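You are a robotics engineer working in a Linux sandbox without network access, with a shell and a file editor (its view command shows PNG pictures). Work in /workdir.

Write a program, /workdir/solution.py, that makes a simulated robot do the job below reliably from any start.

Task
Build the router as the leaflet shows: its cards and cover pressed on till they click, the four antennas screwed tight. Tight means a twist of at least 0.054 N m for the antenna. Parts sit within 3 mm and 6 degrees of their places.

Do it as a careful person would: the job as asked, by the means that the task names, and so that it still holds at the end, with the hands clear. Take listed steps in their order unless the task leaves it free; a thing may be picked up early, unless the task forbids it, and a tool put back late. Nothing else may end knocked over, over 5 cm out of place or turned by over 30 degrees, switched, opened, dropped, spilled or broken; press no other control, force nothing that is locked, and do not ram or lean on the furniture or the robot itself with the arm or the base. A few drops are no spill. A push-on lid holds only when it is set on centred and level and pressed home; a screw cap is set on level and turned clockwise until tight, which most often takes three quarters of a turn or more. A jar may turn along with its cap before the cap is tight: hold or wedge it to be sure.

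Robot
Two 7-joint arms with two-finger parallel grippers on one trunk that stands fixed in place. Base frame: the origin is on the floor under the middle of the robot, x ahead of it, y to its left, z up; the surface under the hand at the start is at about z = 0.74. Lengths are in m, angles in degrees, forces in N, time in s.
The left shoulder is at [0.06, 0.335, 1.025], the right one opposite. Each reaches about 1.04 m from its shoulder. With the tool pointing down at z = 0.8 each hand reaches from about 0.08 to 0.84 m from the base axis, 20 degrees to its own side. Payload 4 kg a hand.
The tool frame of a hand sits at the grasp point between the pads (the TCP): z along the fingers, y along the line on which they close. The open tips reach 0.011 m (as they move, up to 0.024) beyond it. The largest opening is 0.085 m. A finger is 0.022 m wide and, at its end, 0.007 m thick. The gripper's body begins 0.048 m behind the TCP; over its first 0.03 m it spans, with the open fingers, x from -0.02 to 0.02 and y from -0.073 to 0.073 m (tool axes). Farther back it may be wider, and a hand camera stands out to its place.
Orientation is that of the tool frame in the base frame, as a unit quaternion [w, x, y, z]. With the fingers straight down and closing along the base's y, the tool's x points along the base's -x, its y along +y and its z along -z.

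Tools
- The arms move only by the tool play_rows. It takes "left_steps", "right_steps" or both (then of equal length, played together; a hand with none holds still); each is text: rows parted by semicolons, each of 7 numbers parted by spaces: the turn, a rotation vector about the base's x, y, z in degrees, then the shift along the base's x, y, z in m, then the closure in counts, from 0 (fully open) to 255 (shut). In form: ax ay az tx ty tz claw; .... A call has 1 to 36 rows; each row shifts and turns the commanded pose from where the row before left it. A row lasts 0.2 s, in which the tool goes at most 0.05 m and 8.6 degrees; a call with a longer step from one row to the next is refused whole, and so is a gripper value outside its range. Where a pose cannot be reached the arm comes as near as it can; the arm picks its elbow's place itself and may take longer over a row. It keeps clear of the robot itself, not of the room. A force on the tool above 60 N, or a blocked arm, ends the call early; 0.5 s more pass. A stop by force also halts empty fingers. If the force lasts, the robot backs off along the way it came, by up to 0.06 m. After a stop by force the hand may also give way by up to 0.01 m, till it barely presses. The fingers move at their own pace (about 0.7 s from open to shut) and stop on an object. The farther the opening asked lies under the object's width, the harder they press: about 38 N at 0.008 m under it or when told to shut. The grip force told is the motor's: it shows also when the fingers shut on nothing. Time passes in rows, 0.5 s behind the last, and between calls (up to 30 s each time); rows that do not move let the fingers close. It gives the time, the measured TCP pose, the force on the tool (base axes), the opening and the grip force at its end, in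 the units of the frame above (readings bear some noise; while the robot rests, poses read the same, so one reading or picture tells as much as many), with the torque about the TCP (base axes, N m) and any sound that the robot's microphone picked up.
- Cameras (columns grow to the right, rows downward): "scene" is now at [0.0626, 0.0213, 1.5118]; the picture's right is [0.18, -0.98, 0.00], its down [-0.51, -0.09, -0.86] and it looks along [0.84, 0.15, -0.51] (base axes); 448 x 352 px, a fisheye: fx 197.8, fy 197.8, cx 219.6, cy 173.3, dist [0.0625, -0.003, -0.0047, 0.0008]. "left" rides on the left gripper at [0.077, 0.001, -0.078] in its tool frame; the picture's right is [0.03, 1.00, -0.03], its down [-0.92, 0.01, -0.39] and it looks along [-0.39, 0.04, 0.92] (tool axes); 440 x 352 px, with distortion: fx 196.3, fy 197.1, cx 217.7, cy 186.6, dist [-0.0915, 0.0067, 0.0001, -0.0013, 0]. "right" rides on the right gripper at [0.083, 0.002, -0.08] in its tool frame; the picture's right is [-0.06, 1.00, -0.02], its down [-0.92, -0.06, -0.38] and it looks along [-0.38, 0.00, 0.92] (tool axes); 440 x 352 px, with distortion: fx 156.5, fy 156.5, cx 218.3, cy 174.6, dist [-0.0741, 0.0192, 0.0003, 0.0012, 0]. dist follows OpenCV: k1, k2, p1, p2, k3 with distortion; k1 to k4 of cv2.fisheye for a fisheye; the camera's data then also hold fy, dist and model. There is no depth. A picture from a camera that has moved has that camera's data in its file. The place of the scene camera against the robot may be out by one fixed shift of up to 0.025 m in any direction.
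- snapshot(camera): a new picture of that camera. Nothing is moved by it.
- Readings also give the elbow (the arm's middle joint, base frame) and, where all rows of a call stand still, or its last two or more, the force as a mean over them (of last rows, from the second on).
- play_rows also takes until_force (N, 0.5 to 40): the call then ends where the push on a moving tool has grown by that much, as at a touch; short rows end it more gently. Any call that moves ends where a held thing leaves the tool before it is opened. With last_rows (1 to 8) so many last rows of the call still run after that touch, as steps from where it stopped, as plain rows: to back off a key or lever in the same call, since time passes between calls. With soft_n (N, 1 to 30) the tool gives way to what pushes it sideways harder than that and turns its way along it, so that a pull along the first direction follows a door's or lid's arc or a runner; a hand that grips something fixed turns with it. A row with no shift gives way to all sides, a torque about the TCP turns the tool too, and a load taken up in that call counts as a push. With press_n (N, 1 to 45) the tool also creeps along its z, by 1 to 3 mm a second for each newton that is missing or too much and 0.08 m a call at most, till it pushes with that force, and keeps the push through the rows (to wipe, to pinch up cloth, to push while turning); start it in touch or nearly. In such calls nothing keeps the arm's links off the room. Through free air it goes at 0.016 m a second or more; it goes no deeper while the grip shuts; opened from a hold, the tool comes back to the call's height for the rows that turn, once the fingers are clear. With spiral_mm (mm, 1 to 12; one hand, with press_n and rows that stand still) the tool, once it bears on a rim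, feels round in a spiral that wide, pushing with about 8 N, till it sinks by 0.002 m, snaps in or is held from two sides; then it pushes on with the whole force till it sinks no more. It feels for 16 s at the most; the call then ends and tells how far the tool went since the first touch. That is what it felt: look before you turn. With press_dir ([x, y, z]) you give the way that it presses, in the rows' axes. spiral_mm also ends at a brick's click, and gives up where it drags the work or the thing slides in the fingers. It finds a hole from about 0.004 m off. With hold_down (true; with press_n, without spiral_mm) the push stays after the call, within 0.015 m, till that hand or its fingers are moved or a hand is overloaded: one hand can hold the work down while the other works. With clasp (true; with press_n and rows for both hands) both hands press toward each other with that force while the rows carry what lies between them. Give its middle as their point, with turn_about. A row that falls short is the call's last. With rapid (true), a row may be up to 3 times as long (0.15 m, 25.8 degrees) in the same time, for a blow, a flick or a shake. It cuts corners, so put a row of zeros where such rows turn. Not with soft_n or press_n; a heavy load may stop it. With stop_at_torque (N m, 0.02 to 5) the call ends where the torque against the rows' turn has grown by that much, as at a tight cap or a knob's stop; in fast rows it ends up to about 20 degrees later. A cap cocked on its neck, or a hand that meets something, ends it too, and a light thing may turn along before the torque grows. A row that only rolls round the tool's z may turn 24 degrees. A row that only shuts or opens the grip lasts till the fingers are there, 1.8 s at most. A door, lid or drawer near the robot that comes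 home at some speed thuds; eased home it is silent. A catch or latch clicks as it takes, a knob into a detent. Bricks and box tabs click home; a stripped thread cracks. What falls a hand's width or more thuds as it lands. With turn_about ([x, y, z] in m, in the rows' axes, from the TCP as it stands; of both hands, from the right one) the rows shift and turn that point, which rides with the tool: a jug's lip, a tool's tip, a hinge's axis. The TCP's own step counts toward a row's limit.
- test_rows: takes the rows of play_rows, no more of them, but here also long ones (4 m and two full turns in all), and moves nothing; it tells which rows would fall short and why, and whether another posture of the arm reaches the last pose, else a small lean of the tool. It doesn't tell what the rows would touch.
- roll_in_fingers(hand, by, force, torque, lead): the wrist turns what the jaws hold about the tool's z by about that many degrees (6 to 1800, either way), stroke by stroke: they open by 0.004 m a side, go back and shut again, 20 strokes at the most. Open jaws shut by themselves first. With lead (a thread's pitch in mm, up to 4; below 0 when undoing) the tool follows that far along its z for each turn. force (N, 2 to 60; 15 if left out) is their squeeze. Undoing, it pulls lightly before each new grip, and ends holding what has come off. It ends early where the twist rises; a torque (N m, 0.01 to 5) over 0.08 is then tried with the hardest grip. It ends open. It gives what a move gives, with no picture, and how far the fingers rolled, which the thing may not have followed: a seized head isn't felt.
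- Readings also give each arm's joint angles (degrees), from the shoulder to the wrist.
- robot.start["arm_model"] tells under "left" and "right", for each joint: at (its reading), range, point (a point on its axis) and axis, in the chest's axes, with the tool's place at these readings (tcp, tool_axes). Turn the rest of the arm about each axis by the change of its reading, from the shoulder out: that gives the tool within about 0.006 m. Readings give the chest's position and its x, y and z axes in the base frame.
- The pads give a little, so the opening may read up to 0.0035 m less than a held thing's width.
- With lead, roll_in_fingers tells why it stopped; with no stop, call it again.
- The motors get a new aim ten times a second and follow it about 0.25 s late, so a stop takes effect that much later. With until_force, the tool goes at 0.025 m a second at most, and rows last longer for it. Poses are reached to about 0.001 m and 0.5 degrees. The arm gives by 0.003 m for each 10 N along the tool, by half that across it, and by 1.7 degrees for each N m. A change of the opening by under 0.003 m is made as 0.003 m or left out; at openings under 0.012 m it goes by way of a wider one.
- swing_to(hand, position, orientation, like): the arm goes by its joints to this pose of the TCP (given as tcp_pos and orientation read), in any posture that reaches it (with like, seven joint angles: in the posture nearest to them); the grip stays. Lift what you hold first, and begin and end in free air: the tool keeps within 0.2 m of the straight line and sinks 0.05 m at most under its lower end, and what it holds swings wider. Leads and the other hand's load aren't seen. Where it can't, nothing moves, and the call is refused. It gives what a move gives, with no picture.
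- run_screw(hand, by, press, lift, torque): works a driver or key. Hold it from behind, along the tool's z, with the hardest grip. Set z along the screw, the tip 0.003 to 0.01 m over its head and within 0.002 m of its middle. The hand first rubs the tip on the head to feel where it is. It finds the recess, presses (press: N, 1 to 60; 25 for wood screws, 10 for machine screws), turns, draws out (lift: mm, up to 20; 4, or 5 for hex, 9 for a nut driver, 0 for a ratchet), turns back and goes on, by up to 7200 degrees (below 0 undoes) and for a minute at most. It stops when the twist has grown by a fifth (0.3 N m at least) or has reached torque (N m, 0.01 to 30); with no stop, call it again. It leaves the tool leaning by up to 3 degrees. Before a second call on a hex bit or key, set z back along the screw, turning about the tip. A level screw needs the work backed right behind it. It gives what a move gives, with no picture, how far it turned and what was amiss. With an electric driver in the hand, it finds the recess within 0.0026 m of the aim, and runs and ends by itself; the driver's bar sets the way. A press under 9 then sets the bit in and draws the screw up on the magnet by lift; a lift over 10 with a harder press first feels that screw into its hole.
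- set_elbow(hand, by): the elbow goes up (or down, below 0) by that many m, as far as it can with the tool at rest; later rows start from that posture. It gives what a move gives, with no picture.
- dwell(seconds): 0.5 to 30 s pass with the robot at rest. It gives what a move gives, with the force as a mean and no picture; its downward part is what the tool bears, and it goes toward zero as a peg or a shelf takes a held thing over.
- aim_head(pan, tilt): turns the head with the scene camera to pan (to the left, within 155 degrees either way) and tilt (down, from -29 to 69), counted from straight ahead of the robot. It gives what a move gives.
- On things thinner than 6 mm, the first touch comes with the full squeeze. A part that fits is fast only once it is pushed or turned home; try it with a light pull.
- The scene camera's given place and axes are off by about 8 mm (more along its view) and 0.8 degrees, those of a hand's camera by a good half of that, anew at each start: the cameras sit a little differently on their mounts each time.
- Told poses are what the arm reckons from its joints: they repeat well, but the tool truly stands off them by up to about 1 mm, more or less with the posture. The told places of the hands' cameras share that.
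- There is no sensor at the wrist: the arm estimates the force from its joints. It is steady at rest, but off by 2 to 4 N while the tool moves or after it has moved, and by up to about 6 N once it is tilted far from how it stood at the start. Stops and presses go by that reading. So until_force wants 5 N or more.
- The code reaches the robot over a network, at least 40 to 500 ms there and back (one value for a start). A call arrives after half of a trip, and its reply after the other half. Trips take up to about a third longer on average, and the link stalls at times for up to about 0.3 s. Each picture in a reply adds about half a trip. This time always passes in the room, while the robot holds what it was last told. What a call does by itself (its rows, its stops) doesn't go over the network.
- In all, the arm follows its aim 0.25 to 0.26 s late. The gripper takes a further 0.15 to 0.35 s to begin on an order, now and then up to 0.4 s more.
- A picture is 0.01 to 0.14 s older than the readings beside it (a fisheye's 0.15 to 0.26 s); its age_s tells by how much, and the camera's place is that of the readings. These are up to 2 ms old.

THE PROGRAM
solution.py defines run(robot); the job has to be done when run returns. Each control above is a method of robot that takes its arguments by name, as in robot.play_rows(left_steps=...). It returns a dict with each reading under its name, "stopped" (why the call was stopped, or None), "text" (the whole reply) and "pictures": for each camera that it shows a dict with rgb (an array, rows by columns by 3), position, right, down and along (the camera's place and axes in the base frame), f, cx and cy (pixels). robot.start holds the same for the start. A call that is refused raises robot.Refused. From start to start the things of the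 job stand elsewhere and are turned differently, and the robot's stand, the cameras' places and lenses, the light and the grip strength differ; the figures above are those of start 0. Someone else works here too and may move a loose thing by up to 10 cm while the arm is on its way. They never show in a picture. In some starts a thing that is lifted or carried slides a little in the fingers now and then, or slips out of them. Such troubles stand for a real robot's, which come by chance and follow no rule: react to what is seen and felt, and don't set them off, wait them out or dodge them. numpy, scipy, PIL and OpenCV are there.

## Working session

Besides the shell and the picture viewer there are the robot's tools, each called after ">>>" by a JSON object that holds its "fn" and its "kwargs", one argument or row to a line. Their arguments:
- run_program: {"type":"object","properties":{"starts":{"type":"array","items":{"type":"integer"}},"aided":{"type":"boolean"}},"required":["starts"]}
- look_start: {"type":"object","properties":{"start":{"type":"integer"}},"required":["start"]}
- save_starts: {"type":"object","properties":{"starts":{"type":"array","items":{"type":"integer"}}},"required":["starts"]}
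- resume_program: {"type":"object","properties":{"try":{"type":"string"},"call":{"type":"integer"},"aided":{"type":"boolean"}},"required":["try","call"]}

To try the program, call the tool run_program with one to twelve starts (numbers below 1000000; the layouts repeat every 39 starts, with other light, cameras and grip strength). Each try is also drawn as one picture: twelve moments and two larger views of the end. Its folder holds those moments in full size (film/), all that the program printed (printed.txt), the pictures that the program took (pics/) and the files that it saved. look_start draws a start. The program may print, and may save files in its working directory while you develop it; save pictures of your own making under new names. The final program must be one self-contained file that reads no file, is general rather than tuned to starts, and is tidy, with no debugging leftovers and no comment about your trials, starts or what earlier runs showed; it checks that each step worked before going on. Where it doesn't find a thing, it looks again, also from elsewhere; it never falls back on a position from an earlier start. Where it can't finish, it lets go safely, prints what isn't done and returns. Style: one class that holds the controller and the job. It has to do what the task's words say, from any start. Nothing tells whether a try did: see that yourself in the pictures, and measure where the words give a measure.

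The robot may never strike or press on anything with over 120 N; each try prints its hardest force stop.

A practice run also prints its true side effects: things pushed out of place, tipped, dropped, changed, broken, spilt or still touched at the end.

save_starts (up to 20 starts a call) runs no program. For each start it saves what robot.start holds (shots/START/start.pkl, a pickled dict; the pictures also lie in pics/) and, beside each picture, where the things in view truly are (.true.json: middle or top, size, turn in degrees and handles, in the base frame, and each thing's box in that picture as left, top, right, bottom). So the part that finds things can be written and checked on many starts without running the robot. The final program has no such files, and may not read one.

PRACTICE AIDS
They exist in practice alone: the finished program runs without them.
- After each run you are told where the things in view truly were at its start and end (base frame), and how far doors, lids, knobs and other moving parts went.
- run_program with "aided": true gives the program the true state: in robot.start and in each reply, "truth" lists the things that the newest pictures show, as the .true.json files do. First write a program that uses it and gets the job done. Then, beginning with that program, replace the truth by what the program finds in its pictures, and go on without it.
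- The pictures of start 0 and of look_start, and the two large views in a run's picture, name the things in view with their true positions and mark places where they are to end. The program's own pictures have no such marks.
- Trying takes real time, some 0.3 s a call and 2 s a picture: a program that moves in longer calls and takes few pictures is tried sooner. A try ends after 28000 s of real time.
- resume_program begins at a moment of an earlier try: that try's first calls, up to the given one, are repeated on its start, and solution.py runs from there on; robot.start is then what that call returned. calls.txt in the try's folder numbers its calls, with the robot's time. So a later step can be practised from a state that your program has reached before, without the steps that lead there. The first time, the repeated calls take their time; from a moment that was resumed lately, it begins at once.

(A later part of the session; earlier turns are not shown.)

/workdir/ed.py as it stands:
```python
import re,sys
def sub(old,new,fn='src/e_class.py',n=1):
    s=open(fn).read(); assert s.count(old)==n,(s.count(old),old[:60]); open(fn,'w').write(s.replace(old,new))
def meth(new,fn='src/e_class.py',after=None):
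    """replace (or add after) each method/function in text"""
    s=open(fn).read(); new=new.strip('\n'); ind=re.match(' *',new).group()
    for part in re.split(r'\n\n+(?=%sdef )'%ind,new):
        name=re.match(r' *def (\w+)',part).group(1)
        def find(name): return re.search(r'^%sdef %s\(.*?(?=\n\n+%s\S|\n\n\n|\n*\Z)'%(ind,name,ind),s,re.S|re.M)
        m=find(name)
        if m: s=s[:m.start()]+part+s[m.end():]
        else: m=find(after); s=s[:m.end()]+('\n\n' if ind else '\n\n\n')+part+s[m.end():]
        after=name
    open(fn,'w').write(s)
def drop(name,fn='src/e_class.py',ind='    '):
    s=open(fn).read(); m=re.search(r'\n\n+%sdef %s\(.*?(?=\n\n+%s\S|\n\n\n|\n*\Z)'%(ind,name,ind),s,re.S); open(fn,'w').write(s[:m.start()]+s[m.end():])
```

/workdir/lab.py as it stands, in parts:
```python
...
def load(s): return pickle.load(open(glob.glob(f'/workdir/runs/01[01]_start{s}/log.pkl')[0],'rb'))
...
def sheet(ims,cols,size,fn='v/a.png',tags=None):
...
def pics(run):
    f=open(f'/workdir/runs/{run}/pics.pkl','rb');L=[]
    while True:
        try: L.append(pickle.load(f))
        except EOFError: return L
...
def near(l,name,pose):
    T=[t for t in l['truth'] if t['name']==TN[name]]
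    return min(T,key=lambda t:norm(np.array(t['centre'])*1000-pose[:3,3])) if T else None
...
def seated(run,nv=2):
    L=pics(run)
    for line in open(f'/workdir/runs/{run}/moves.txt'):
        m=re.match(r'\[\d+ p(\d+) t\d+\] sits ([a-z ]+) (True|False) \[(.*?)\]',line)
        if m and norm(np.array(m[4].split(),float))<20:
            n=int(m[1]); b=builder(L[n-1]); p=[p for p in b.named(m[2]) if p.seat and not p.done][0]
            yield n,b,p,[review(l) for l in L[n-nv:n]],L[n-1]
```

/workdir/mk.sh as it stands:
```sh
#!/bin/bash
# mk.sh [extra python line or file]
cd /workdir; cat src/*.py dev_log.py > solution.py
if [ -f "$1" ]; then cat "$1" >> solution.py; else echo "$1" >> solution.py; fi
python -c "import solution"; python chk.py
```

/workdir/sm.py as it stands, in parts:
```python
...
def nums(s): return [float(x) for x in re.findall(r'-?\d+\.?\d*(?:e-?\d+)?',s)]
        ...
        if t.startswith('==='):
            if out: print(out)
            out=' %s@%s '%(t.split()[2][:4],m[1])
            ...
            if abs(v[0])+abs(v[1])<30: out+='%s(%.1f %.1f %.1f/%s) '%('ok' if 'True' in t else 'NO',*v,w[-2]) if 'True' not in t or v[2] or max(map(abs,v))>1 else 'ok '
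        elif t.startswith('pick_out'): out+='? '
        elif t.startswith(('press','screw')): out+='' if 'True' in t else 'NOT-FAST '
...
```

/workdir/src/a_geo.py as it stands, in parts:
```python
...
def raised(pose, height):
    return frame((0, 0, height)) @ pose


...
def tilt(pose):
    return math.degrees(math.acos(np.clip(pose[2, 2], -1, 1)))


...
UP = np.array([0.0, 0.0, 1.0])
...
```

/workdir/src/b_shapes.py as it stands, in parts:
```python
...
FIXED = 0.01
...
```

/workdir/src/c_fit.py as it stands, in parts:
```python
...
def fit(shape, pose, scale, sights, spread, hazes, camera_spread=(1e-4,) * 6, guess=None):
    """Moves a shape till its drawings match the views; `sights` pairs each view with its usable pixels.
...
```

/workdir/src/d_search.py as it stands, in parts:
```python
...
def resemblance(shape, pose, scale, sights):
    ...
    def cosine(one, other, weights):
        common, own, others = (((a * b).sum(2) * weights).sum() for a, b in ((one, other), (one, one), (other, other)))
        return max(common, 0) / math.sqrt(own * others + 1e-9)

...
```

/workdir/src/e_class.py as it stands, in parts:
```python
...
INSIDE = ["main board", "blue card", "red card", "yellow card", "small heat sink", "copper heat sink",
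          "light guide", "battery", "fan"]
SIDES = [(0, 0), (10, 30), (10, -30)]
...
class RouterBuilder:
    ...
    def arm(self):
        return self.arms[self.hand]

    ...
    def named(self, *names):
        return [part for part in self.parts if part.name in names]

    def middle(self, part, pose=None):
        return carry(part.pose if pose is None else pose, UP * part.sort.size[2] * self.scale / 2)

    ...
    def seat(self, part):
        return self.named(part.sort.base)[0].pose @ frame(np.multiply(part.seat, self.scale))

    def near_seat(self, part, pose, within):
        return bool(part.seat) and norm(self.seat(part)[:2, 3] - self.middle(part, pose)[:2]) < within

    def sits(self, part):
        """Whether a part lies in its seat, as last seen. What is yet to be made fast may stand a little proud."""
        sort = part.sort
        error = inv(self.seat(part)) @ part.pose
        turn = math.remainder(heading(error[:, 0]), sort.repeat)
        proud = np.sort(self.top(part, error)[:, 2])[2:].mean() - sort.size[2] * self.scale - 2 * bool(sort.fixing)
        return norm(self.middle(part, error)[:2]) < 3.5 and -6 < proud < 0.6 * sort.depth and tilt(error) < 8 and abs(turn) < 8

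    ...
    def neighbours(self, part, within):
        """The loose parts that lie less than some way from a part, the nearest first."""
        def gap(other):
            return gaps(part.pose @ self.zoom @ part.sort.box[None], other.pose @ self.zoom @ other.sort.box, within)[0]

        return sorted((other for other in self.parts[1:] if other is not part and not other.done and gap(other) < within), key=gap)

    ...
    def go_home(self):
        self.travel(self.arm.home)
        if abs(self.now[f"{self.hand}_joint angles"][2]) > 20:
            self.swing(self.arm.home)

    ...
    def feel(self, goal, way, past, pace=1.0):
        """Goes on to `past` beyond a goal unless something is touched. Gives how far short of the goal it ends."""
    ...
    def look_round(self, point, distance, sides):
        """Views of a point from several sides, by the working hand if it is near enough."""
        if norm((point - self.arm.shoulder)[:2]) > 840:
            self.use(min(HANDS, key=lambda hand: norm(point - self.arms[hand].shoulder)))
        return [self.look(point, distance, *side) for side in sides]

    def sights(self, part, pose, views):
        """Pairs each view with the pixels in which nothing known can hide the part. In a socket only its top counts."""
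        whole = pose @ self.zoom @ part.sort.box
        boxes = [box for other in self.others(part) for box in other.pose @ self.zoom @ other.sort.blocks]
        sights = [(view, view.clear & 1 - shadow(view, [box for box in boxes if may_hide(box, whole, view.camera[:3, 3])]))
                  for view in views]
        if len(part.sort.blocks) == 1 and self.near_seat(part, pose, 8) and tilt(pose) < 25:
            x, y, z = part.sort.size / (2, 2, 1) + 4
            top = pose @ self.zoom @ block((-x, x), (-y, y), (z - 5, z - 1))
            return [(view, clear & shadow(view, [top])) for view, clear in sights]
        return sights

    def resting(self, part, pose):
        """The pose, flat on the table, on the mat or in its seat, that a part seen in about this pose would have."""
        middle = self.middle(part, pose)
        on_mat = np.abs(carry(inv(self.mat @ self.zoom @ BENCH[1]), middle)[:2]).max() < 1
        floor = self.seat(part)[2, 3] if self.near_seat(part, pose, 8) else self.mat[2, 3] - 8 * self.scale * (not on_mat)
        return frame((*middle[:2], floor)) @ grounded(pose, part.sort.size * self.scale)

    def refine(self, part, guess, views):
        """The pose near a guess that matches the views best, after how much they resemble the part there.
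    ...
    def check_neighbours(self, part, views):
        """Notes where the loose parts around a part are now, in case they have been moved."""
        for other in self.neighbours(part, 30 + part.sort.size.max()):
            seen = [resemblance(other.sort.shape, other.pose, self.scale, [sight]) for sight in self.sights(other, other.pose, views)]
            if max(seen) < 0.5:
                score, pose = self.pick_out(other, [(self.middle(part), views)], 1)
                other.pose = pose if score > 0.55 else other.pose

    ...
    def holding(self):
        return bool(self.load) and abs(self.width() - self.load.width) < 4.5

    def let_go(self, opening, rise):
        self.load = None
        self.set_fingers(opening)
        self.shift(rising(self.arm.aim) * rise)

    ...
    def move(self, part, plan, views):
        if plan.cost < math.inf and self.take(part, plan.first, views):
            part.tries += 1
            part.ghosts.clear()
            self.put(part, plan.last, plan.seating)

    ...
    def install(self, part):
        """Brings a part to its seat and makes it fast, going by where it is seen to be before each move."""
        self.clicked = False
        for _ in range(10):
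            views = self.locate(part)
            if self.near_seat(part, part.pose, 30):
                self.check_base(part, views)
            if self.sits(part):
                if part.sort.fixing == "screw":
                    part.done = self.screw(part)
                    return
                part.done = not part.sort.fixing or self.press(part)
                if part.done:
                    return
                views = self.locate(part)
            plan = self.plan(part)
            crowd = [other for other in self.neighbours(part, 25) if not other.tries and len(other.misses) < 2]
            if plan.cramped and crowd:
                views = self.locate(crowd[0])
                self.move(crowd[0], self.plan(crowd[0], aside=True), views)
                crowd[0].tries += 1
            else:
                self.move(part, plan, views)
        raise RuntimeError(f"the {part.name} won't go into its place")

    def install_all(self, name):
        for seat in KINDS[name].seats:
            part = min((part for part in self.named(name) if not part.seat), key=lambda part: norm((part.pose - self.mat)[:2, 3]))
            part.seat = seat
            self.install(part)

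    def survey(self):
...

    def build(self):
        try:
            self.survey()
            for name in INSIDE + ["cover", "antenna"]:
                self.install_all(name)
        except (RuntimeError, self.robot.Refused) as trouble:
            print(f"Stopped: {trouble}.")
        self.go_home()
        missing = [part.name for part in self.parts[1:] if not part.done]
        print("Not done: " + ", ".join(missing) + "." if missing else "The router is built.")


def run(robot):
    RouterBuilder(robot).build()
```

View /workdir/v/a.png

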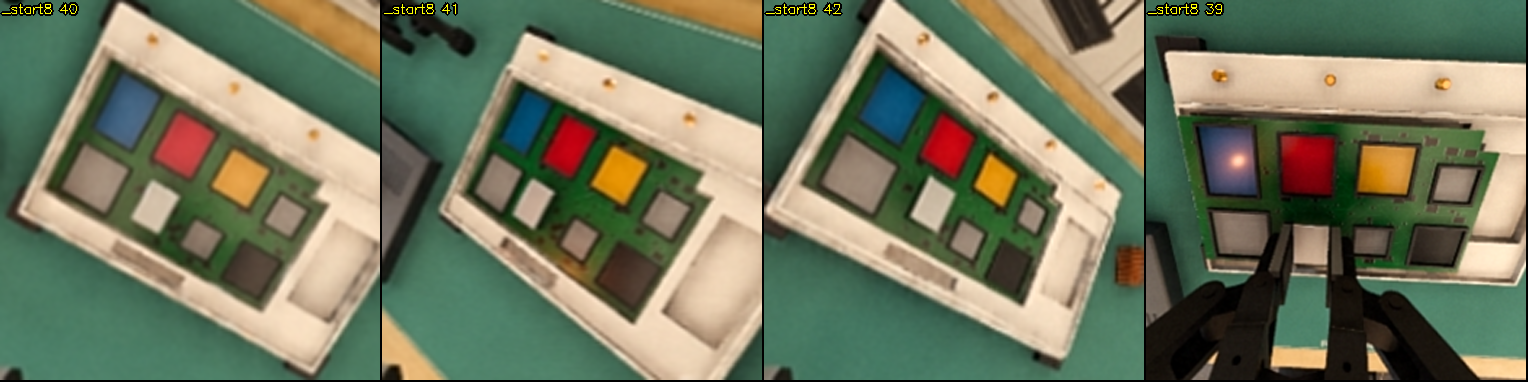

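```bash
cd /workdir && grep -h "calibrate right" runs/015_start*/moves.txt | cut -c14-; cat fin.py; python fin.py runs/015_start{0,1,3,5,8,14} | cut -c1-250
```

```text
alibrate right 0.9273 [ 2.39 -2.59  2.23  0.01  0.37  0.05] err [-0.2 -0.8 -1.7] yaw -0.2 tilt 0.0/0
alibrate right 0.994 [ 2.97  1.    0.85 -0.45 -0.73  0.49] err [-0.1  0.2 -2.7] yaw -0.5 tilt 0.0/0
alibrate right 0.9594 [ 4.43 -0.71 -8.3   0.11  0.04  0.3 ] err [ 1.3  0.3 -2.2] yaw -0.1 tilt 0.0/0
alibrate right 0.9662 [-1.15  1.43  1.66  0.18  0.13  0.42] err [-0.2  1.1 -2.9] yaw 0.0 tilt 0.0/0
alibrate right 0.9406 [ 3.15  1.   10.3   0.12 -0.39  0.18] err [ 0.9  0.8 -2.9] yaw -0.1 tilt 0.0/0
alibrate right 0.9534 [  3.33  -1.02 -16.21   0.16  -0.34   0.31] err [-1.8  0.4 -2.6] yaw -0.4 tilt 0.0/0
# true offsets of the parts from their seats, from the last truth seen
from lab import *
for r in sys.argv[1:]:
    L=pics(r.split('/')[-1]); sc=tscale(L); last={}; S=None
    for l in L:
        sh=[t for t in l['truth'] if t['name']=='router shell']
        if sh: S=tpose(sh[0]); S[2,3]=sh[0]['centre'][2]*1000-13*sc; S=placed(builder(l).shell.pose,S[:3,3]) if builder(l).shell.pose is not None else S
        for t in l["truth"] if S is not None else []:
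            for n,k in KINDS.items():
                if TN[n]==t['name'] and n!='shell':
                    c=carry(inv(S),np.array(t['centre'])*1000-UP*k.size[2]*sc/2)/sc
                    for i,seat in enumerate(k.seats):
                        e=c-seat-np.array([*BAY,FLOOR])*(k.base=='main board')
                        if norm(e[:2])<25 or len(k.seats)==1: last[n,i]='%s %.0f,%.0f,%.1f%s'%(n[:4],*e,'/%d'%t['tilt'] if t['tilt'] else '')
    print(r[-7:],' | '.join(last[k] for k in sorted(last)).replace('-0,','0,'))
_start0 ante 1,1,-2.1 | ante 0,1,-1.0 | ante 1,1,-1.0 | ante 1,1,1.1 | batt 0,1,1.3 | blue 1,0,-0.0 | copp 1,0,-0.3 | cove 1,0,0.2 | fan 0,-1,0.6 | ligh 1,1,-0.3 | main 1,1,0.6 | red  1,0,-0.0 | smal 1,-1,0.2 | smal 1,0,0.1 | yell 1,-1,-0.0
_start1 ante -1,1,-0.7 | ante 0,0,-0.8 | ante 0,0,-0.8 | ante -1,-1,1.2 | batt 0,2,2.9 | blue 1,-2,0.7 | copp 2,-2,0.1 | cove 1,0,-0.1 | fan 1,0,0.2 | ligh 1,9,0.1/90 | main 1,0,0.2 | red  1,-2,0.8 | smal 0,-1,0.9 | smal 1,-2,0.7 | yell 1,-2,0.8
_start3 ante 0,1,-1.0 | ante -1,1,-2.1 | ante 0,1,-1.1 | ante 0,1,-0.1 | batt 0,2,-0.0 | blue 373,-50,-11.4 | copp 0,0,0.4 | cove 0,1,0.4 | fan -1,-2,0.4 | ligh 0,1,0.5 | main -1,0,0.4 | red  -1,-1,-0.2 | smal -1,-1,-0.1 | smal -2,-2,-0.1 | yell -1,-
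_start5 ante 0,1,-0.5 | ante 0,1,-0.6 | ante 0,1,-0.7 | ante 0,0,1.3 | batt 0,2,2.4 | blue 0,-1,-0.2 | copp 0,-2,-0.6 | cove 1,0,-0.0 | fan 0,-2,0.5 | ligh 1,1,-0.5 | main 0,0,0.5 | red  -1,-2,-0.1 | smal -1,-3,0.2 | smal -1,-2,-0.0 | yell -1,-2,-0.0
_start8 ante 0,1,-1.9 | ante 0,1,-1.9 | ante -1,1,-2.0 | ante 0,-1,0.1 | batt 0,1,2.2/3 | blue 1,-3,0.9 | copp 1,-2,0.5 | cove 0,1,0.7 | fan 2,-1,0.4 | ligh 0,1,0.6 | main 1,-1,0.4 | red  1,-1,0.9 | smal 0,-1,0.1 | smal 1,-2,-0.0 | yell 1,-1,0.9
start14 ante -1,1,-0.8 | ante 0,0,-1.9 | ante 0,0,-0.9 | ante 0,1,0.2 | batt -1,2,0.1 | blue -1,1,-0.2 | copp -2,1,-0.5 | cove 0,1,-0.3 | fan -1,0,-0.6 | ligh 0,2,-0.4 | main -1,1,-0.6 | red  -1,1,-0.2 | smal -2,1,0.0 | yell -2,0,-0.1
```

```bash
cd /workdir && python - <<'E'
from ed import *
sub('''        if len(part.sort.blocks) == 1 and self.near_seat(part, pose, 8) and tilt(pose) < 25:
            x, y, z = part.sort.size / (2, 2, 1) + 4
''','''        if part.name in INSIDE and self.near_seat(part, pose, 8) and tilt(pose) < 25:
            x, y, z = part.sort.size / (2, 2, 1) + ((-2, -2, -11) if part.name == "main board" else 4)
''')
sub("self.neighbours(part, 30 + part.sort.size.max())","self.neighbours(part, 100)")
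sub("if max(seen) < 0.5:","if 0 < max(seen) < 0.4:")
sub("other.pose = pose if score > 0.55","other.pose = pose if score > 0.6")
sub("return max(common, 0) / math.sqrt","return max(common, 1e-6) / math.sqrt",'src/d_search.py')
E
cat > t21.py <<'E'
from lab import *
for run in ['015_start%d'%s for s in (0,1,3,5,8,14)]+['017_start8']:
    for n,b,p,views,l in seated(run,3 if '017' in run else 2):
        if p.name!='main board': break
        sc,P=b.refine(p,p.pose,views); t=near(l,p.name,P); 
        F=fit(p.sort.shape,b.resting(p,P),b.scale,b.sights(p,P,views),(1,1,FIXED,FIXED,FIXED,.4),(1.1,.5)).pose
        print(run,'%.2f'%sc,(inv(b.seat(p))@P)[:3,3],round(tilt(P),1),t['tilt'],'err',b.middle(p,P)-np.array(t['centre'])*1000,b.middle(p,F)-np.array(t['centre'])*1000)
E
python t21.py
```

```text
015_start0 0.84 [-0.86  0.06  0.  ] 0.0 0 err [-0.78 -0.14 -1.15] [-0.77 -0.14 -1.15]
015_start1 0.82 [-0.09  0.24 -0.88] 0.7 0 err [-1.36 -0.37 -1.64] [-1.53 -0.42 -0.76]
015_start3 0.85 [-0.9 -0.8 -0. ] 0.0 0 err [-1.21  1.22 -1.43] [-1.21  1.22 -1.43]
015_start5 0.81 [-0.9  -0.41 -0.57] 0.7 0 err [-0.72  1.03 -2.09] [-0.7   0.96 -1.52]
015_start8 0.85 [-0.09  0.88  0.  ] 0.0 0 err [-2.36  1.04 -1.46] [-2.37  1.04 -1.46]
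015_start14 0.80 [-0.57 -2.04  0.  ] 0.0 0 err [-0.5  -0.23 -0.45] [-0.51 -0.23 -0.45]
017_start8 0.81 [0.62 1.5  4.34] 4.7 5 err [-2.29  1.13 -1.32] [-1.79  1.26 -5.62]
017_start8 0.84 [-0.48 -0.81  0.  ] 0.0 0 err [-1.74  1.32 -1.63] [-1.75  1.32 -1.63]
```

```bash
cd /workdir && python - <<'E'
from ed import *
sub('''        self.clicked = False
        for _ in range(10):''','''        self.clicked, part.done = part.done, False
        for _ in range(10):''')
sub('''            if self.sits(part):
                if part.sort.fixing == "screw":''','''            if self.sits(part):
                part.pose = self.resting(part, part.pose)
                if part.sort.fixing == "screw":''')
sub('''            part.tries += 1
            part.ghosts.clear()''','''            part.tries, part.ghosts, self.clicked = part.tries + 1, [], False''')
meth('''
    def check_inside(self):
        """Looks once more, before the cover hides them, that the parts are still in their seats."""
        views = self.look_round(self.middle(self.shell), 210, SIDES)
        for part in self.named(*INSIDE[1:]):
            score, pose = self.refine(part, part.pose, views)
            if score < 0.35 or not self.near_seat(part, pose, 5):
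                self.install(part)
''',after='install_all')
meth('''
    def build(self):
        try:
            self.survey()
            for name in INSIDE:
                self.install_all(name)
            self.check_inside()
            self.install_all("cover")
            self.install_all("antenna")
        except (RuntimeError, self.robot.Refused) as trouble:
            print(f"Stopped: {trouble}.")
            if self.holding():
                self.feel(raised(self.arm.aim, -300), UP, 0, 3)
                self.let_go(self.load.width + 10, 40)
        self.go_home()
        missing = [part.name for part in self.parts[1:] if not part.done]
        print("Not done: " + ", ".join(missing) + "." if missing else "The router is built.")
''')
E
./mk.sh "GO_ON=True"
```

```text
(no output)
```

>>> {"fn": "run_program", "kwargs": {
  "starts": [3,8,14,13,15,16,17,18],
  "aided": true
}}

```text
start 3: the program ran to its end; ended at 1952 s after 827 calls; force stops 0; side effects: none; picture: runs/018_start3/film.png
truly, at the start (base frame, m): main board middle [0.43, -0.366, 0.76], turned 92.0 degrees; copper heat sink middle [0.625, -0.321, 0.758], turned -165.0 degrees; small heat sink middle [0.724, -0.426, 0.757], turned -61.0 degrees; small heat sink middle [0.55, -0.418, 0.757], turned -171.0 degrees; cooling fan middle [0.594, -0.365, 0.755], turned 145.0 degrees; backup battery middle [0.752, -0.353, 0.757], turned 17.0 degrees; light guide middle [0.736, -0.298, 0.759], turned 70.0 degrees; blue radio card middle [0.587, -0.283, 0.754], turned -60.0 degrees; red radio card middle [0.41, -0.131, 0.754], turned -52.0 degrees; yellow radio card middle [0.393, -0.071, 0.75], turned 15.0 degrees; router cover middle [0.49, 0.269, 0.764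], turned -90.0 degrees; antenna middle [0.667, 0.355, 0.817], turned 176.0 degrees; antenna middle [0.623, 0.299, 0.817], turned 62.0 degrees; antenna middle [0.643, 0.275, 0.817], turned -163.0 degrees; antenna middle [0.652, 0.187, 0.817], turned -88.0 degrees; teal router board middle [0.568, -0.008, 0.752], turned -88.0 degrees
truly, at the end (base frame, m): router cover middle [0.594, -0.007, 0.782], turned -88.0 degrees; antenna middle [0.668, 0.085, 0.835], turned -93.0 degrees; antenna middle [0.67, 0.025, 0.835], turned 154.0 degrees; antenna middle [0.672, -0.035, 0.835], turned -72.0 degrees; antenna middle [0.674, -0.094, 0.835], turned 3.0 degrees
Not done: antenna.
wall 2902 sim 1952 pics 185

start 8: the program ran to its end; ended at 2021 s after 985 calls; force stops 0; side effects: none; picture: runs/018_start8/film.png
truly, at the start (base frame, m): main board middle [0.566, -0.426, 0.764], turned 153.0 degrees; copper heat sink middle [0.714, -0.179, 0.765], turned 25.0 degrees; small heat sink middle [0.785, -0.302, 0.764], turned -160.0 degrees; small heat sink middle [0.851, -0.229, 0.756], turned -92.0 degrees; cooling fan middle [0.646, -0.367, 0.762], turned 171.0 degrees; backup battery middle [0.723, -0.266, 0.766], turned -64.0 degrees; light guide middle [0.558, -0.268, 0.766], turned 69.0 degrees; blue radio card middle [0.894, -0.278, 0.753], turned 163.0 degrees; red radio card middle [0.552, -0.211, 0.761], turned 16.0 degrees; yellow radio card middle [0.665, -0.3, 0.761], turned -18.0 degrees; router cover middle [0.549, 0.26, 0.772], turned -88.0 degrees; antenna middle [0.707, 0.346, 0.823], turned -29.0 degrees; antenna middle [0.687, 0.281, 0.823], turned -129.0 degrees; antenna middle [0.682, 0.254, 0.823], turned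 -169.0 degrees; antenna middle [0.711, 0.185, 0.823], turned -86.0 degrees; teal router board middle [0.634, -0.01, 0.76], turned -86.0 degrees
truly, at the end (base frame, m): router cover middle [0.661, -0.008, 0.789], turned -86.0 degrees; antenna middle [0.731, 0.085, 0.841], turned -47.0 degrees; antenna middle [0.735, 0.027, 0.841], turned -5.0 degrees; antenna middle [0.739, -0.032, 0.841], turned -84.0 degrees; antenna middle [0.743, -0.091, 0.841], turned 54.0 degrees
The router is built.
wall 2781 sim 2021 pics 202

start 14: the program ran to its end; ended at 1977 s after 980 calls; force stops 0; side effects: none; picture: runs/018_start14/film.png
truly, at the start (base frame, m): main board middle [0.573, -0.175, 0.769], turned 79.0 degrees; copper heat sink middle [0.744, -0.066, 0.764], turned 47.0 degrees; small heat sink middle [0.769, -0.211, 0.762], turned -145.0 degrees; small heat sink middle [0.875, -0.28, 0.755], turned -39.0 degrees; cooling fan middle [0.716, -0.269, 0.761], turned -89.0 degrees; backup battery middle [0.777, -0.266, 0.764], turned 92.0 degrees; light guide middle [0.688, -0.228, 0.765], turned -21.0 degrees; blue radio card middle [0.504, 0.047, 0.757], turned -60.0 degrees; red radio card middle [0.684, -0.068, 0.759], turned 27.0 degrees; yellow radio card middle [0.746, -0.166, 0.759], turned 65.0 degrees; router cover middle [0.594, 0.382, 0.77], turned -89.0 degrees; antenna middle [0.731, 0.385, 0.822], turned -168.0 degrees; antenna middle [0.755, 0.304, 0.822], turned -87.0 degrees; teal router board middle [0.675, 0.111, 0.758], turned -87.0 degrees; router shell middle [0.713, 0.113, 0.768], turned -87.0 degrees
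truly, at the end (base frame, m): router cover middle [0.702, 0.111, 0.787], turned 93.0 degrees; antenna middle [0.773, 0.204, 0.839], turned -6.0 degrees; antenna middle [0.776, 0.145, 0.839], turned 175.0 degrees; antenna middle [0.78, 0.086, 0.839], turned -169.0 degrees; antenna middle [0.783, 0.027, 0.839], turned -100.0 degrees
The router is built.
wall 2855 sim 1977 pics 201

start 13: the program ran to its end; ended at 33 s after 13 calls; force stops 0; side effects: none; picture: runs/018_start13/film.png
truly, at the start (base frame, m): main board middle [0.494, -0.361, 0.771], turned 168.0 degrees; copper heat sink middle [0.694, -0.308, 0.767], turned 85.0 degrees; small heat sink middle [0.674, -0.472, 0.765], turned 32.0 degrees; small heat sink middle [0.597, -0.459, 0.765], turned -150.0 degrees; cooling fan middle [0.716, -0.455, 0.764], turned 25.0 degrees; backup battery middle [0.776, -0.452, 0.767], turned 32.0 degrees; light guide middle [0.77, -0.379, 0.768], turned 167.0 degrees; blue radio card middle [0.484, -0.187, 0.762], turned -75.0 degrees; red radio card middle [0.654, -0.22, 0.762], turned 14.0 degrees; yellow radio card middle [0.667, -0.412, 0.762], turned -9.0 degrees; router cover middle [0.554, 0.242, 0.773], turned -90.0 degrees; antenna middle [0.73, 0.34, 0.827], turned 137.0 degrees; antenna middle [0.725, 0.26, 0.827], turned -161.0 degrees; antenna middle [0.734, 0.212, 0.827], turned 50.0 degrees; antenna middle [0.72, 0.157, 0.827], turned -88.0 degrees; teal router board middle [0.632, -0.044, 0.761], turned -88.0 degrees
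truly, at the end (base frame, m): main board middle [0.494, -0.361, 0.771], turned 168.0 degrees; copper heat sink middle [0.694, -0.308, 0.767], turned 85.0 degrees; small heat sink middle [0.674, -0.472, 0.765], turned 32.0 degrees; small heat sink middle [0.597, -0.459, 0.765], turned -150.0 degrees; cooling fan middle [0.716, -0.455, 0.764], turned 25.0 degrees; backup battery middle [0.776, -0.452, 0.767], turned 32.0 degrees; light guide middle [0.77, -0.379, 0.768], turned 167.0 degrees; blue radio card middle [0.484, -0.187, 0.762], turned -75.0 degrees; red radio card middle [0.654, -0.22, 0.762], turned 14.0 degrees; yellow radio card middle [0.667, -0.412, 0.762], turned -9.0 degrees; router cover middle [0.554, 0.242, 0.773], turned -90.0 degrees; antenna middle [0.73, 0.34, 0.827], turned 137.0 degrees; antenna middle [0.725, 0.26, 0.827], turned -161.0 degrees; antenna middle [0.734, 0.212, 0.827], turned 50.0 degrees; antenna middle [0.72, 0.157, 0.827], turned -88.0 degrees
Stopped: the router's shell is nowhere to be seen.
Not done: main board, battery, blue card, red card, yellow card, copper heat sink, fan, light guide, small heat sink, small heat sink, cover, antenna, antenna, antenna, antenna.
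wall 28 sim 33 pics 5

start 15: the program ran to its end; ended at 2922 s after 1135 calls; force stops 0; side effects: none; picture: runs/018_start15/film.png
truly, at the start (base frame, m): main board middle [0.516, -0.134, 0.764], turned 21.0 degrees; copper heat sink middle [0.705, -0.273, 0.758], turned 15.0 degrees; small heat sink middle [0.695, -0.085, 0.757], turned 31.0 degrees; small heat sink middle [0.559, -0.279, 0.757], turned 100.0 degrees; cooling fan middle [0.64, -0.245, 0.756], turned -129.0 degrees; backup battery middle [0.76, -0.261, 0.759], turned -50.0 degrees; light guide middle [0.744, -0.026, 0.759], turned -9.0 degrees; blue radio card middle [0.636, -0.039, 0.754], turned -37.0 degrees; red radio card middle [0.753, -0.172, 0.754], turned -33.0 degrees; yellow radio card middle [0.672, -0.163, 0.754], turned -134.0 degrees; router cover middle [0.501, 0.421, 0.765], turned -87.0 degrees; antenna middle [0.646, 0.514, 0.818], turned -35.0 degrees; antenna middle [0.645, 0.459, 0.818], turned 147.0 degrees; antenna middle [0.647, 0.391, 0.818], turned -45.0 degrees; antenna middle [0.671, 0.348, 0.818], turned -85.0 degrees; teal router board middle [0.596, 0.144, 0.753], turned -85.0 degrees
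truly, at the end (base frame, m): router cover middle [0.626, 0.147, 0.783], turned 95.0 degrees; antenna middle [0.696, 0.245, 0.836], turned -154.0 degrees; antenna middle [0.702, 0.185, 0.836], turned 29.0 degrees; antenna middle [0.708, 0.124, 0.836], turned -163.0 degrees; antenna middle [0.713, 0.064, 0.836], turned 158.0 degrees
small heat sink FAILED its place")
RuntimeError: the small heat sink won't go into its place
The router is built.
wall 3774 sim 2921 pics 300

start 16: the program ran to its end; ended at 1959 s after 861 calls; force stops 0; side effects: none; picture: runs/018_start16/film.png
truly, at the start (base frame, m): main board middle [0.471, -0.21, 0.753], turned -73.0 degrees; copper heat sink middle [0.708, -0.306, 0.747], turned -105.0 degrees; small heat sink middle [0.754, -0.264, 0.746], turned 140.0 degrees; small heat sink middle [0.631, -0.13, 0.746], turned -56.0 degrees; cooling fan middle [0.569, -0.293, 0.744], turned -104.0 degrees; backup battery middle [0.794, -0.37, 0.745], turned -137.0 degrees; light guide middle [0.741, -0.204, 0.748], turned 65.0 degrees; blue radio card middle [0.62, -0.205, 0.743], turned 78.0 degrees; red radio card middle [0.478, -0.424, 0.735], turned 37.0 degrees; yellow radio card middle [0.62, -0.364, 0.743], turned -161.0 degrees; router cover middle [0.508, 0.305, 0.753], turned -89.0 degrees; antenna middle [0.641, 0.384, 0.805], turned -115.0 degrees; antenna middle [0.681, 0.331, 0.805], turned 18.0 degrees; antenna middle [0.648, 0.306, 0.805], turned 110.0 degrees; antenna middle [0.67, 0.228, 0.805], turned -87.0 degrees; teal router board middle [0.591, 0.033, 0.741], turned -87.0 degrees
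truly, at the end (base frame, m): router cover middle [0.619, 0.034, 0.771], turned -87.0 degrees; antenna middle [0.69, 0.126, 0.823], turned 65.0 degrees; antenna middle [0.693, 0.067, 0.823], turned -176.0 degrees; antenna middle [0.697, 0.008, 0.823], turned -85.0 degrees; antenna middle [0.7, -0.05, 0.823], turned 94.0 degrees
The router is built.
wall 2825 sim 1959 pics 189

start 17: the program ran to its end; ended at 1893 s after 880 calls; force stops 0; side effects: none; picture: runs/018_start17/film.png
truly, at the start (base frame, m): main board middle [0.483, -0.388, 0.75], turned 49.0 degrees; copper heat sink middle [0.787, -0.3, 0.744], turned 24.0 degrees; small heat sink middle [0.609, -0.22, 0.746], turned 103.0 degrees; small heat sink middle [0.5, -0.186, 0.746], turned 10.0 degrees; cooling fan middle [0.619, -0.401, 0.744], turned 57.0 degrees; backup battery middle [0.682, -0.282, 0.747], turned -34.0 degrees; light guide middle [0.727, -0.367, 0.748], turned 7.0 degrees; blue radio card middle [0.58, -0.285, 0.743], turned -175.0 degrees; red radio card middle [0.753, -0.423, 0.743], turned 42.0 degrees; yellow radio card middle [0.664, -0.433, 0.743], turned -28.0 degrees; router cover middle [0.596, 0.262, 0.753], turned -98.0 degrees; antenna middle [0.748, 0.333, 0.806], turned 41.0 degrees; antenna middle [0.774, 0.269, 0.806], turned 12.0 degrees; antenna middle [0.75, 0.242, 0.806], turned 24.0 degrees; antenna middle [0.747, 0.158, 0.806], turned -96.0 degrees; teal router board middle [0.635, -0.025, 0.741], turned -96.0 degrees
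truly, at the end (base frame, m): router cover middle [0.663, -0.029, 0.771], turned 84.0 degrees; antenna middle [0.75, 0.053, 0.824], turned -166.0 degrees; antenna middle [0.744, -0.007, 0.824], turned 163.0 degrees; antenna middle [0.737, -0.067, 0.824], turned 176.0 degrees; antenna middle [0.731, -0.127, 0.824], turned 56.0 degrees
The router is built.
wall 2677 sim 1893 pics 184

start 18: the program ran to its end; ended at 2256 s after 1043 calls; force stops 0; side effects: none; picture: runs/018_start18/film.png
truly, at the start (base frame, m): main board middle [0.506, -0.211, 0.754], turned 100.0 degrees; copper heat sink middle [0.706, -0.222, 0.749], turned -164.0 degrees; small heat sink middle [0.776, -0.26, 0.748], turned 43.0 degrees; small heat sink middle [0.765, -0.449, 0.748], turned -156.0 degrees; cooling fan middle [0.618, -0.3, 0.746], turned -122.0 degrees; backup battery middle [0.811, -0.366, 0.747], turned -4.0 degrees; light guide middle [0.719, -0.419, 0.75], turned -47.0 degrees; blue radio card middle [0.765, -0.376, 0.745], turned -105.0 degrees; red radio card middle [0.612, -0.375, 0.745], turned 135.0 degrees; yellow radio card middle [0.641, -0.412, 0.745], turned 137.0 degrees; router cover middle [0.616, 0.262, 0.756], turned -97.0 degrees; antenna middle [0.784, 0.315, 0.81], turned 112.0 degrees; antenna middle [0.757, 0.28, 0.81], turned -131.0 degrees; antenna middle [0.749, 0.227, 0.81], turned 149.0 degrees; antenna middle [0.772, 0.158, 0.81], turned -95.0 degrees; teal router board middle [0.66, -0.031, 0.743], turned -95.0 degrees
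truly, at the end (base frame, m): router cover middle [0.688, -0.033, 0.774], turned -95.0 degrees; antenna middle [0.775, 0.052, 0.828], turned -93.0 degrees; antenna middle [0.77, -0.009, 0.828], turned 23.0 degrees; antenna middle [0.765, -0.071, 0.828], turned -168.0 degrees; antenna middle [0.76, -0.133, 0.828], turned 57.0 degrees
Not done: antenna, antenna.
wall 3201 sim 2256 pics 193
```

```bash
cd /workdir; python - <<'E'
from ed import *
sub("        elif t.startswith('pick_out')","        elif t.startswith('height'): out+='h%.1f '%nums(t)[0]\n        elif t.startswith('pick_out')",'sm.py')
sub("if out: print(out)","if out and (ALL or re.search('[?]|NO|no|SLIP|STOP|FAIL|rest|ante',out)): print(out[:260])",'sm.py')
sub("for r in sys.argv[1:]:","ALL='-a' in sys.argv\nfor r in sys.argv[1+ALL:]:",'sm.py')
E
python sm.py runs/018_start*
```

```text
# 018_start13

# 018_start14
 main@72 L SLIP L f-0.0 SLIP ? L f0.2 f8.3 sp-3.0 sp-6.3 ok(0.1 -1.2 0.0/0.0) 
 smal@246 R SLIP ? R f-0.7 f0.2 ok 
 smal@296 ? R f-0.2 ok(-0.5 -0.5 1.7/0.4) 
 fan@425 ? R f1.9 sp-1.5 ok(-0.1 -1.4 0.0/0.0) 
 cove@460 L SLIP L f0.2 f1.3 ok(0.3 -0.3 1.9/0.1) snap32 
 ante@511 L f4.7 sp-4.4 ok h21.4 h18.4 h18.4 
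 ante@633 L f4.5 sp-0.2 ok h21.2 h18.1 h17.9 
 ante@756 L f4.5 sp-4.6 ok(0.5 -1.6 3.2/0.3) h21.6 h18.9 h18.6 
 ante@870 L f4.6 sp-5.0 ok h21.4 h18.2 h18.7 
# 018_start15
 smal@225 ? ? ? ? ? ? ? ? ? ? ? ? ? ? ? ? ? ? ? ? ? ? ? ? ? ? ? ? ? ? ? ? ? ? R notake ? R notake ? R notake ? R notake ? R notake ? R notake ? R notake ? R notake ? R notake ? R notake FAILED 
 smal@574 ? R notake ? R notake ? R notake ? R notake ? R SLIP notake ? ? ? ? ? ? ? ? ? ? ? ? ? ? ? ? ? ? ? ? ? ? ? R f0.0 ok 
 ante@773 L f5.1 sp-4.8 ok h21.6 h18.4 h18.4 
 ante@875 L f5.4 sp-4.8 ok h21.1 h17.9 h18.6 
 ante@961 L f4.9 sp-4.1 ok h21.2 h18.2 h17.9 
 ante@1049 L f0.6 ok h21.2 h18.1 h18.0 
# 018_start16
 main@71 L f8.3 sp-7.3 ? ok(-1.0 -1.8 -0.0/0.0) 
 smal@218 ? R f0.1 ok(0.1 -0.2 1.6/0.9) 
 fan@378 R f0.1 NO(-0.2 -1.0 1.9/1.2) R f3.0 sp-0.1 sp0.2 sp-0.2 ok(-0.3 -0.7 1.5/1.2) 
 cove@456 ? L f1.6 ok(0.0 -0.1 1.2/0.5) snap26 
 ante@492 L f5.0 sp-4.2 ok(0.0 -0.7 2.0/0.1) h22.4 h19.6 h19.8 
 ante@587 L f4.3 sp-3.6 ok h21.8 h18.7 h18.8 
 ante@688 L f5.0 sp-4.1 ok h21.4 h18.4 h18.3 
 ante@774 L f0.7 ok(1.6 -0.8 0.0/0.0) h21.8 h18.5 h18.2 
# 018_start17
 main@65 ? R f6.8 sp-4.9 ok(0.4 -1.8 -0.0/0.0) 
 blue@94 ? R f1.4 ok(-0.1 0.0 2.0/0.6) snap26 
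 smal@197 ? ? R f0.1 ok(0.2 -0.2 0.0/0.0) 
 smal@223 ? R f2.0 sp-1.5 ok 
 copp@253 R f0.5 NO(-1.1 -1.6 2.7/2.4) R f2.5 sp-0.1 sp-2.2 sp-0.2 ok(-0.4 -0.5 1.4/1.4) 
 ante@457 L f4.8 sp-4.1 ok h22.7 h19.1 h19.4 
 ante@555 L f0.8 ok h21.9 h19.0 h18.8 
 ante@663 L f4.0 sp-4.0 ok h22.0 h18.3 h18.3 
 ante@772 L f5.2 sp-4.5 ok(0.1 -0.4 2.6/0.3) h21.9 h18.5 h18.6 
# 018_start18
 main@65 R f7.5 sp-5.9 NO(-0.6 1.2 3.6/4.7) R f-0.2 ok(-0.1 -0.2 -0.0/0.0) 
 smal@223 ? R f0.6 ok(-0.1 -0.5 0.0/0.0) 
 smal@249 ? R f1.9 sp0.2 sp0.0 ok(-0.1 -0.2 0.0/0.0) 
 fan@403 ? R f0.4 ok(-1.1 -0.6 1.2/1.8) 
 ante@470 L f-1.0 ok(-0.3 -0.3 -0.0/0.0) h20.8 h18.5 h21.1 h22.4 h22.0 NOT-FAST 
 ante@621 L f0.0 ok h20.5 h17.9 h18.0 
 ante@737 L f5.1 sp-5.6 ok h20.7 h18.1 h18.3 
 ante@863 L f4.7 sp-5.5 ok(1.4 -0.4 0.0/0.0) h20.4 h21.6 h22.1 h22.3 h22.1 NOT-FAST 
# 018_start3
 smal@216 ? R f0.4 ok(-0.4 0.4 0.0/0.0) 
 smal@243 ? R ld-2.1,-0.0 f3.1 sp-3.2 ok 
 fan@363 ? R f1.8 sp-1.1 ok 
 ante@434 R f4.4 sp-0.2 ok h20.9 h19.6 h24.6 h23.5 h23.4 NOT-FAST 
 ante@561 L f4.5 sp-4.4 ok(0.3 -1.3 -0.0/0.0) h20.6 h18.2 h18.4 
 ante@653 L f4.7 sp-5.1 ok(0.9 -1.2 -0.0/0.0) h20.7 h18.4 h18.3 
 ante@739 L f5.0 sp-5.3 ok(0.8 -1.3 0.0/0.0) h21.2 h18.5 h18.4 
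# 018_start8
 blue@96 Rrest f1.2 R f1.2 ok(0.1 0.3 2.0/0.8) snap32 
 smal@212 ? R f0.3 ok 
 copp@269 R f2.8 sp-2.5 ? NO(8.6 -4.2 -1.2/1.4) R notake NO(3.3 -4.7 -3.3/4.6) L f2.5 sp0.0 sp-3.0 NO(5.3 -0.8 -0.0/0.0) L f2.7 sp-2.4 ok 
 batt@396 R SLIP NO(2.7 -0.5 5.7/15.1) R f-0.6 f2.1 ok(-0.5 0.4 2.5/0.6) 
 ante@520 L f-0.1 ok h20.6 h18.1 h17.8 
 ante@622 L f4.8 sp-5.7 ok h20.3 h17.9 h18.1 
 ante@739 L f-0.2 ok h20.3 h18.2 h17.5 h17.7 
 ante@879 L f3.9 sp-4.5 ok(0.9 -0.8 -0.0/0.0) h20.9 h18.2 h18.0 
```

```bash
cd /workdir && grep -n "refine small\|pick_out small\|take small\|feel" runs/018_start15/moves.txt | awk -F'] ' '{print}' | grep -v "refine small heat sink 0.[0-3]" | cut -c1-130 | sed -n '1,22p;60,75p'; python - <<'E'
from lab import *
L=pics('018_start13'); M=pics('018_start15')
sheet([L[0]['pic']['rgb'],L[1]['pic']['rgb'],M[20]['pic']['rgb'],M[22]['pic']['rgb']],4,(400,320))
E
```

```text
83:[65 p30 t160] refine small heat sink 0.60 2 [695. -85. 749.] err [135.9 194.1  -0.7] yaw 20.4 tilt 0.0/0
86:[65 p30 t160] refine small heat sink 0.44 2 [ 847. -117.  759.] err [283.9 162.4   8.2] yaw -11.8 tilt 29.2/0
88:[65 p30 t160] pick_out small heat sink 0.60
89:[65 p30 t160] refine small heat sink 0.60 2 [695. -85. 749.] err [135.9 194.1  -0.7] yaw 20.4 tilt 0.0/0
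92:[65 p30 t160] refine small heat sink 0.44 2 [ 847. -117.  759.] err [283.9 162.4   8.2] yaw -11.8 tilt 29.2/0
94:[65 p30 t160] pick_out small heat sink 0.60
95:[65 p30 t160] refine small heat sink 0.60 2 [695. -85. 749.] err [135.9 194.1  -0.7] yaw 20.4 tilt 0.0/0
98:[65 p30 t160] refine small heat sink 0.44 2 [ 847. -117.  759.] err [283.9 162.4   8.2] yaw -11.8 tilt 29.2/0
100:[65 p30 t160] pick_out small heat sink 0.60
103:[65 p30 t160] refine small heat sink 0.44 2 [ 847. -117.  759.] err [283.9 162.4   8.2] yaw -11.8 tilt 29.2/0
105:[65 p30 t160] refine small heat sink 0.40 2 [ 851. -116.  767.] err [288.7 162.7  16.8] yaw -9.4 tilt 27.3/0
106:[65 p30 t160] pick_out small heat sink 0.44
114:[76 p34 t216] feel [-0.13  0.14 -0.44  0.13 -0.16  0.26]
120:[84 p35 t237] feel [-0.06  0.89 -0.43  0.03 -0.1  -0.25]
133:[107 p42 t283] feel [-0.01  0.25 -0.64 -0.27 -0.02  0.16]
139:[116 p43 t303] feel [ 0.38  0.09  1.28  0.07 -0.11  0.37]
146:[127 p46 t324] feel [-0.19 -0.02  2.37 -0.08  0.47 -0.18]
158:[143 p50 t358] feel [-0.19  0.08 -0.34 -0.19 -0.11  0.2 ]
164:[150 p51 t375] feel [-0.04  0.25  1.18 -0.07 -0.18  0.03]
171:[161 p54 t397] feel [0.84 0.51 1.85 0.21 0.11 0.23]
181:[174 p58 t423] feel [-0.08  0.55 -0.03 -0.17 -0.03 -0.07]
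187:[181 p59 t440] feel [ 0.46  0.93  1.19 -0.03  0.09 -0.03]
353:[269 p91 t642] pick_out small heat sink 0.18
359:[273 p93 t655] pick_out small heat sink 0.33
365:[273 p93 t655] pick_out small heat sink 0.33
374:[273 p93 t655] pick_out small heat sink 0.15
377:[277 p95 t670] refine small heat sink 0.42 2 [829.  76. 745.] err [172.2 -30.8 -17.6] yaw -15.2 tilt 33.9/0
378:[277 p95 t670] refine small heat sink 0.48 2 [832. 107. 751.] err [175.2   0.1 -12.2] yaw -7.2 tilt 38.5/0
380:[277 p95 t670] pick_out small heat sink 0.48
383:[277 p95 t670] refine small heat sink 0.42 2 [829.  76. 745.] err [172.2 -30.8 -17.6] yaw -15.2 tilt 33.9/0
384:[277 p95 t670] refine small heat sink 0.48 2 [832. 107. 751.] err [175.2   0.1 -12.2] yaw -7.2 tilt 38.5/0
386:[277 p95 t670] pick_out small heat sink 0.48
396:[283 p98 t683] pick_out small heat sink 0.13
402:[287 p100 t696] pick_out small heat sink 0.21
408:[287 p100 t696] pick_out small heat sink 0.21
417:[287 p100 t696] pick_out small heat sink 0.21
423:[291 p102 t711] pick_out small heat sink 0.16
429:[291 p102 t711] pick_out small heat sink 0.16
```

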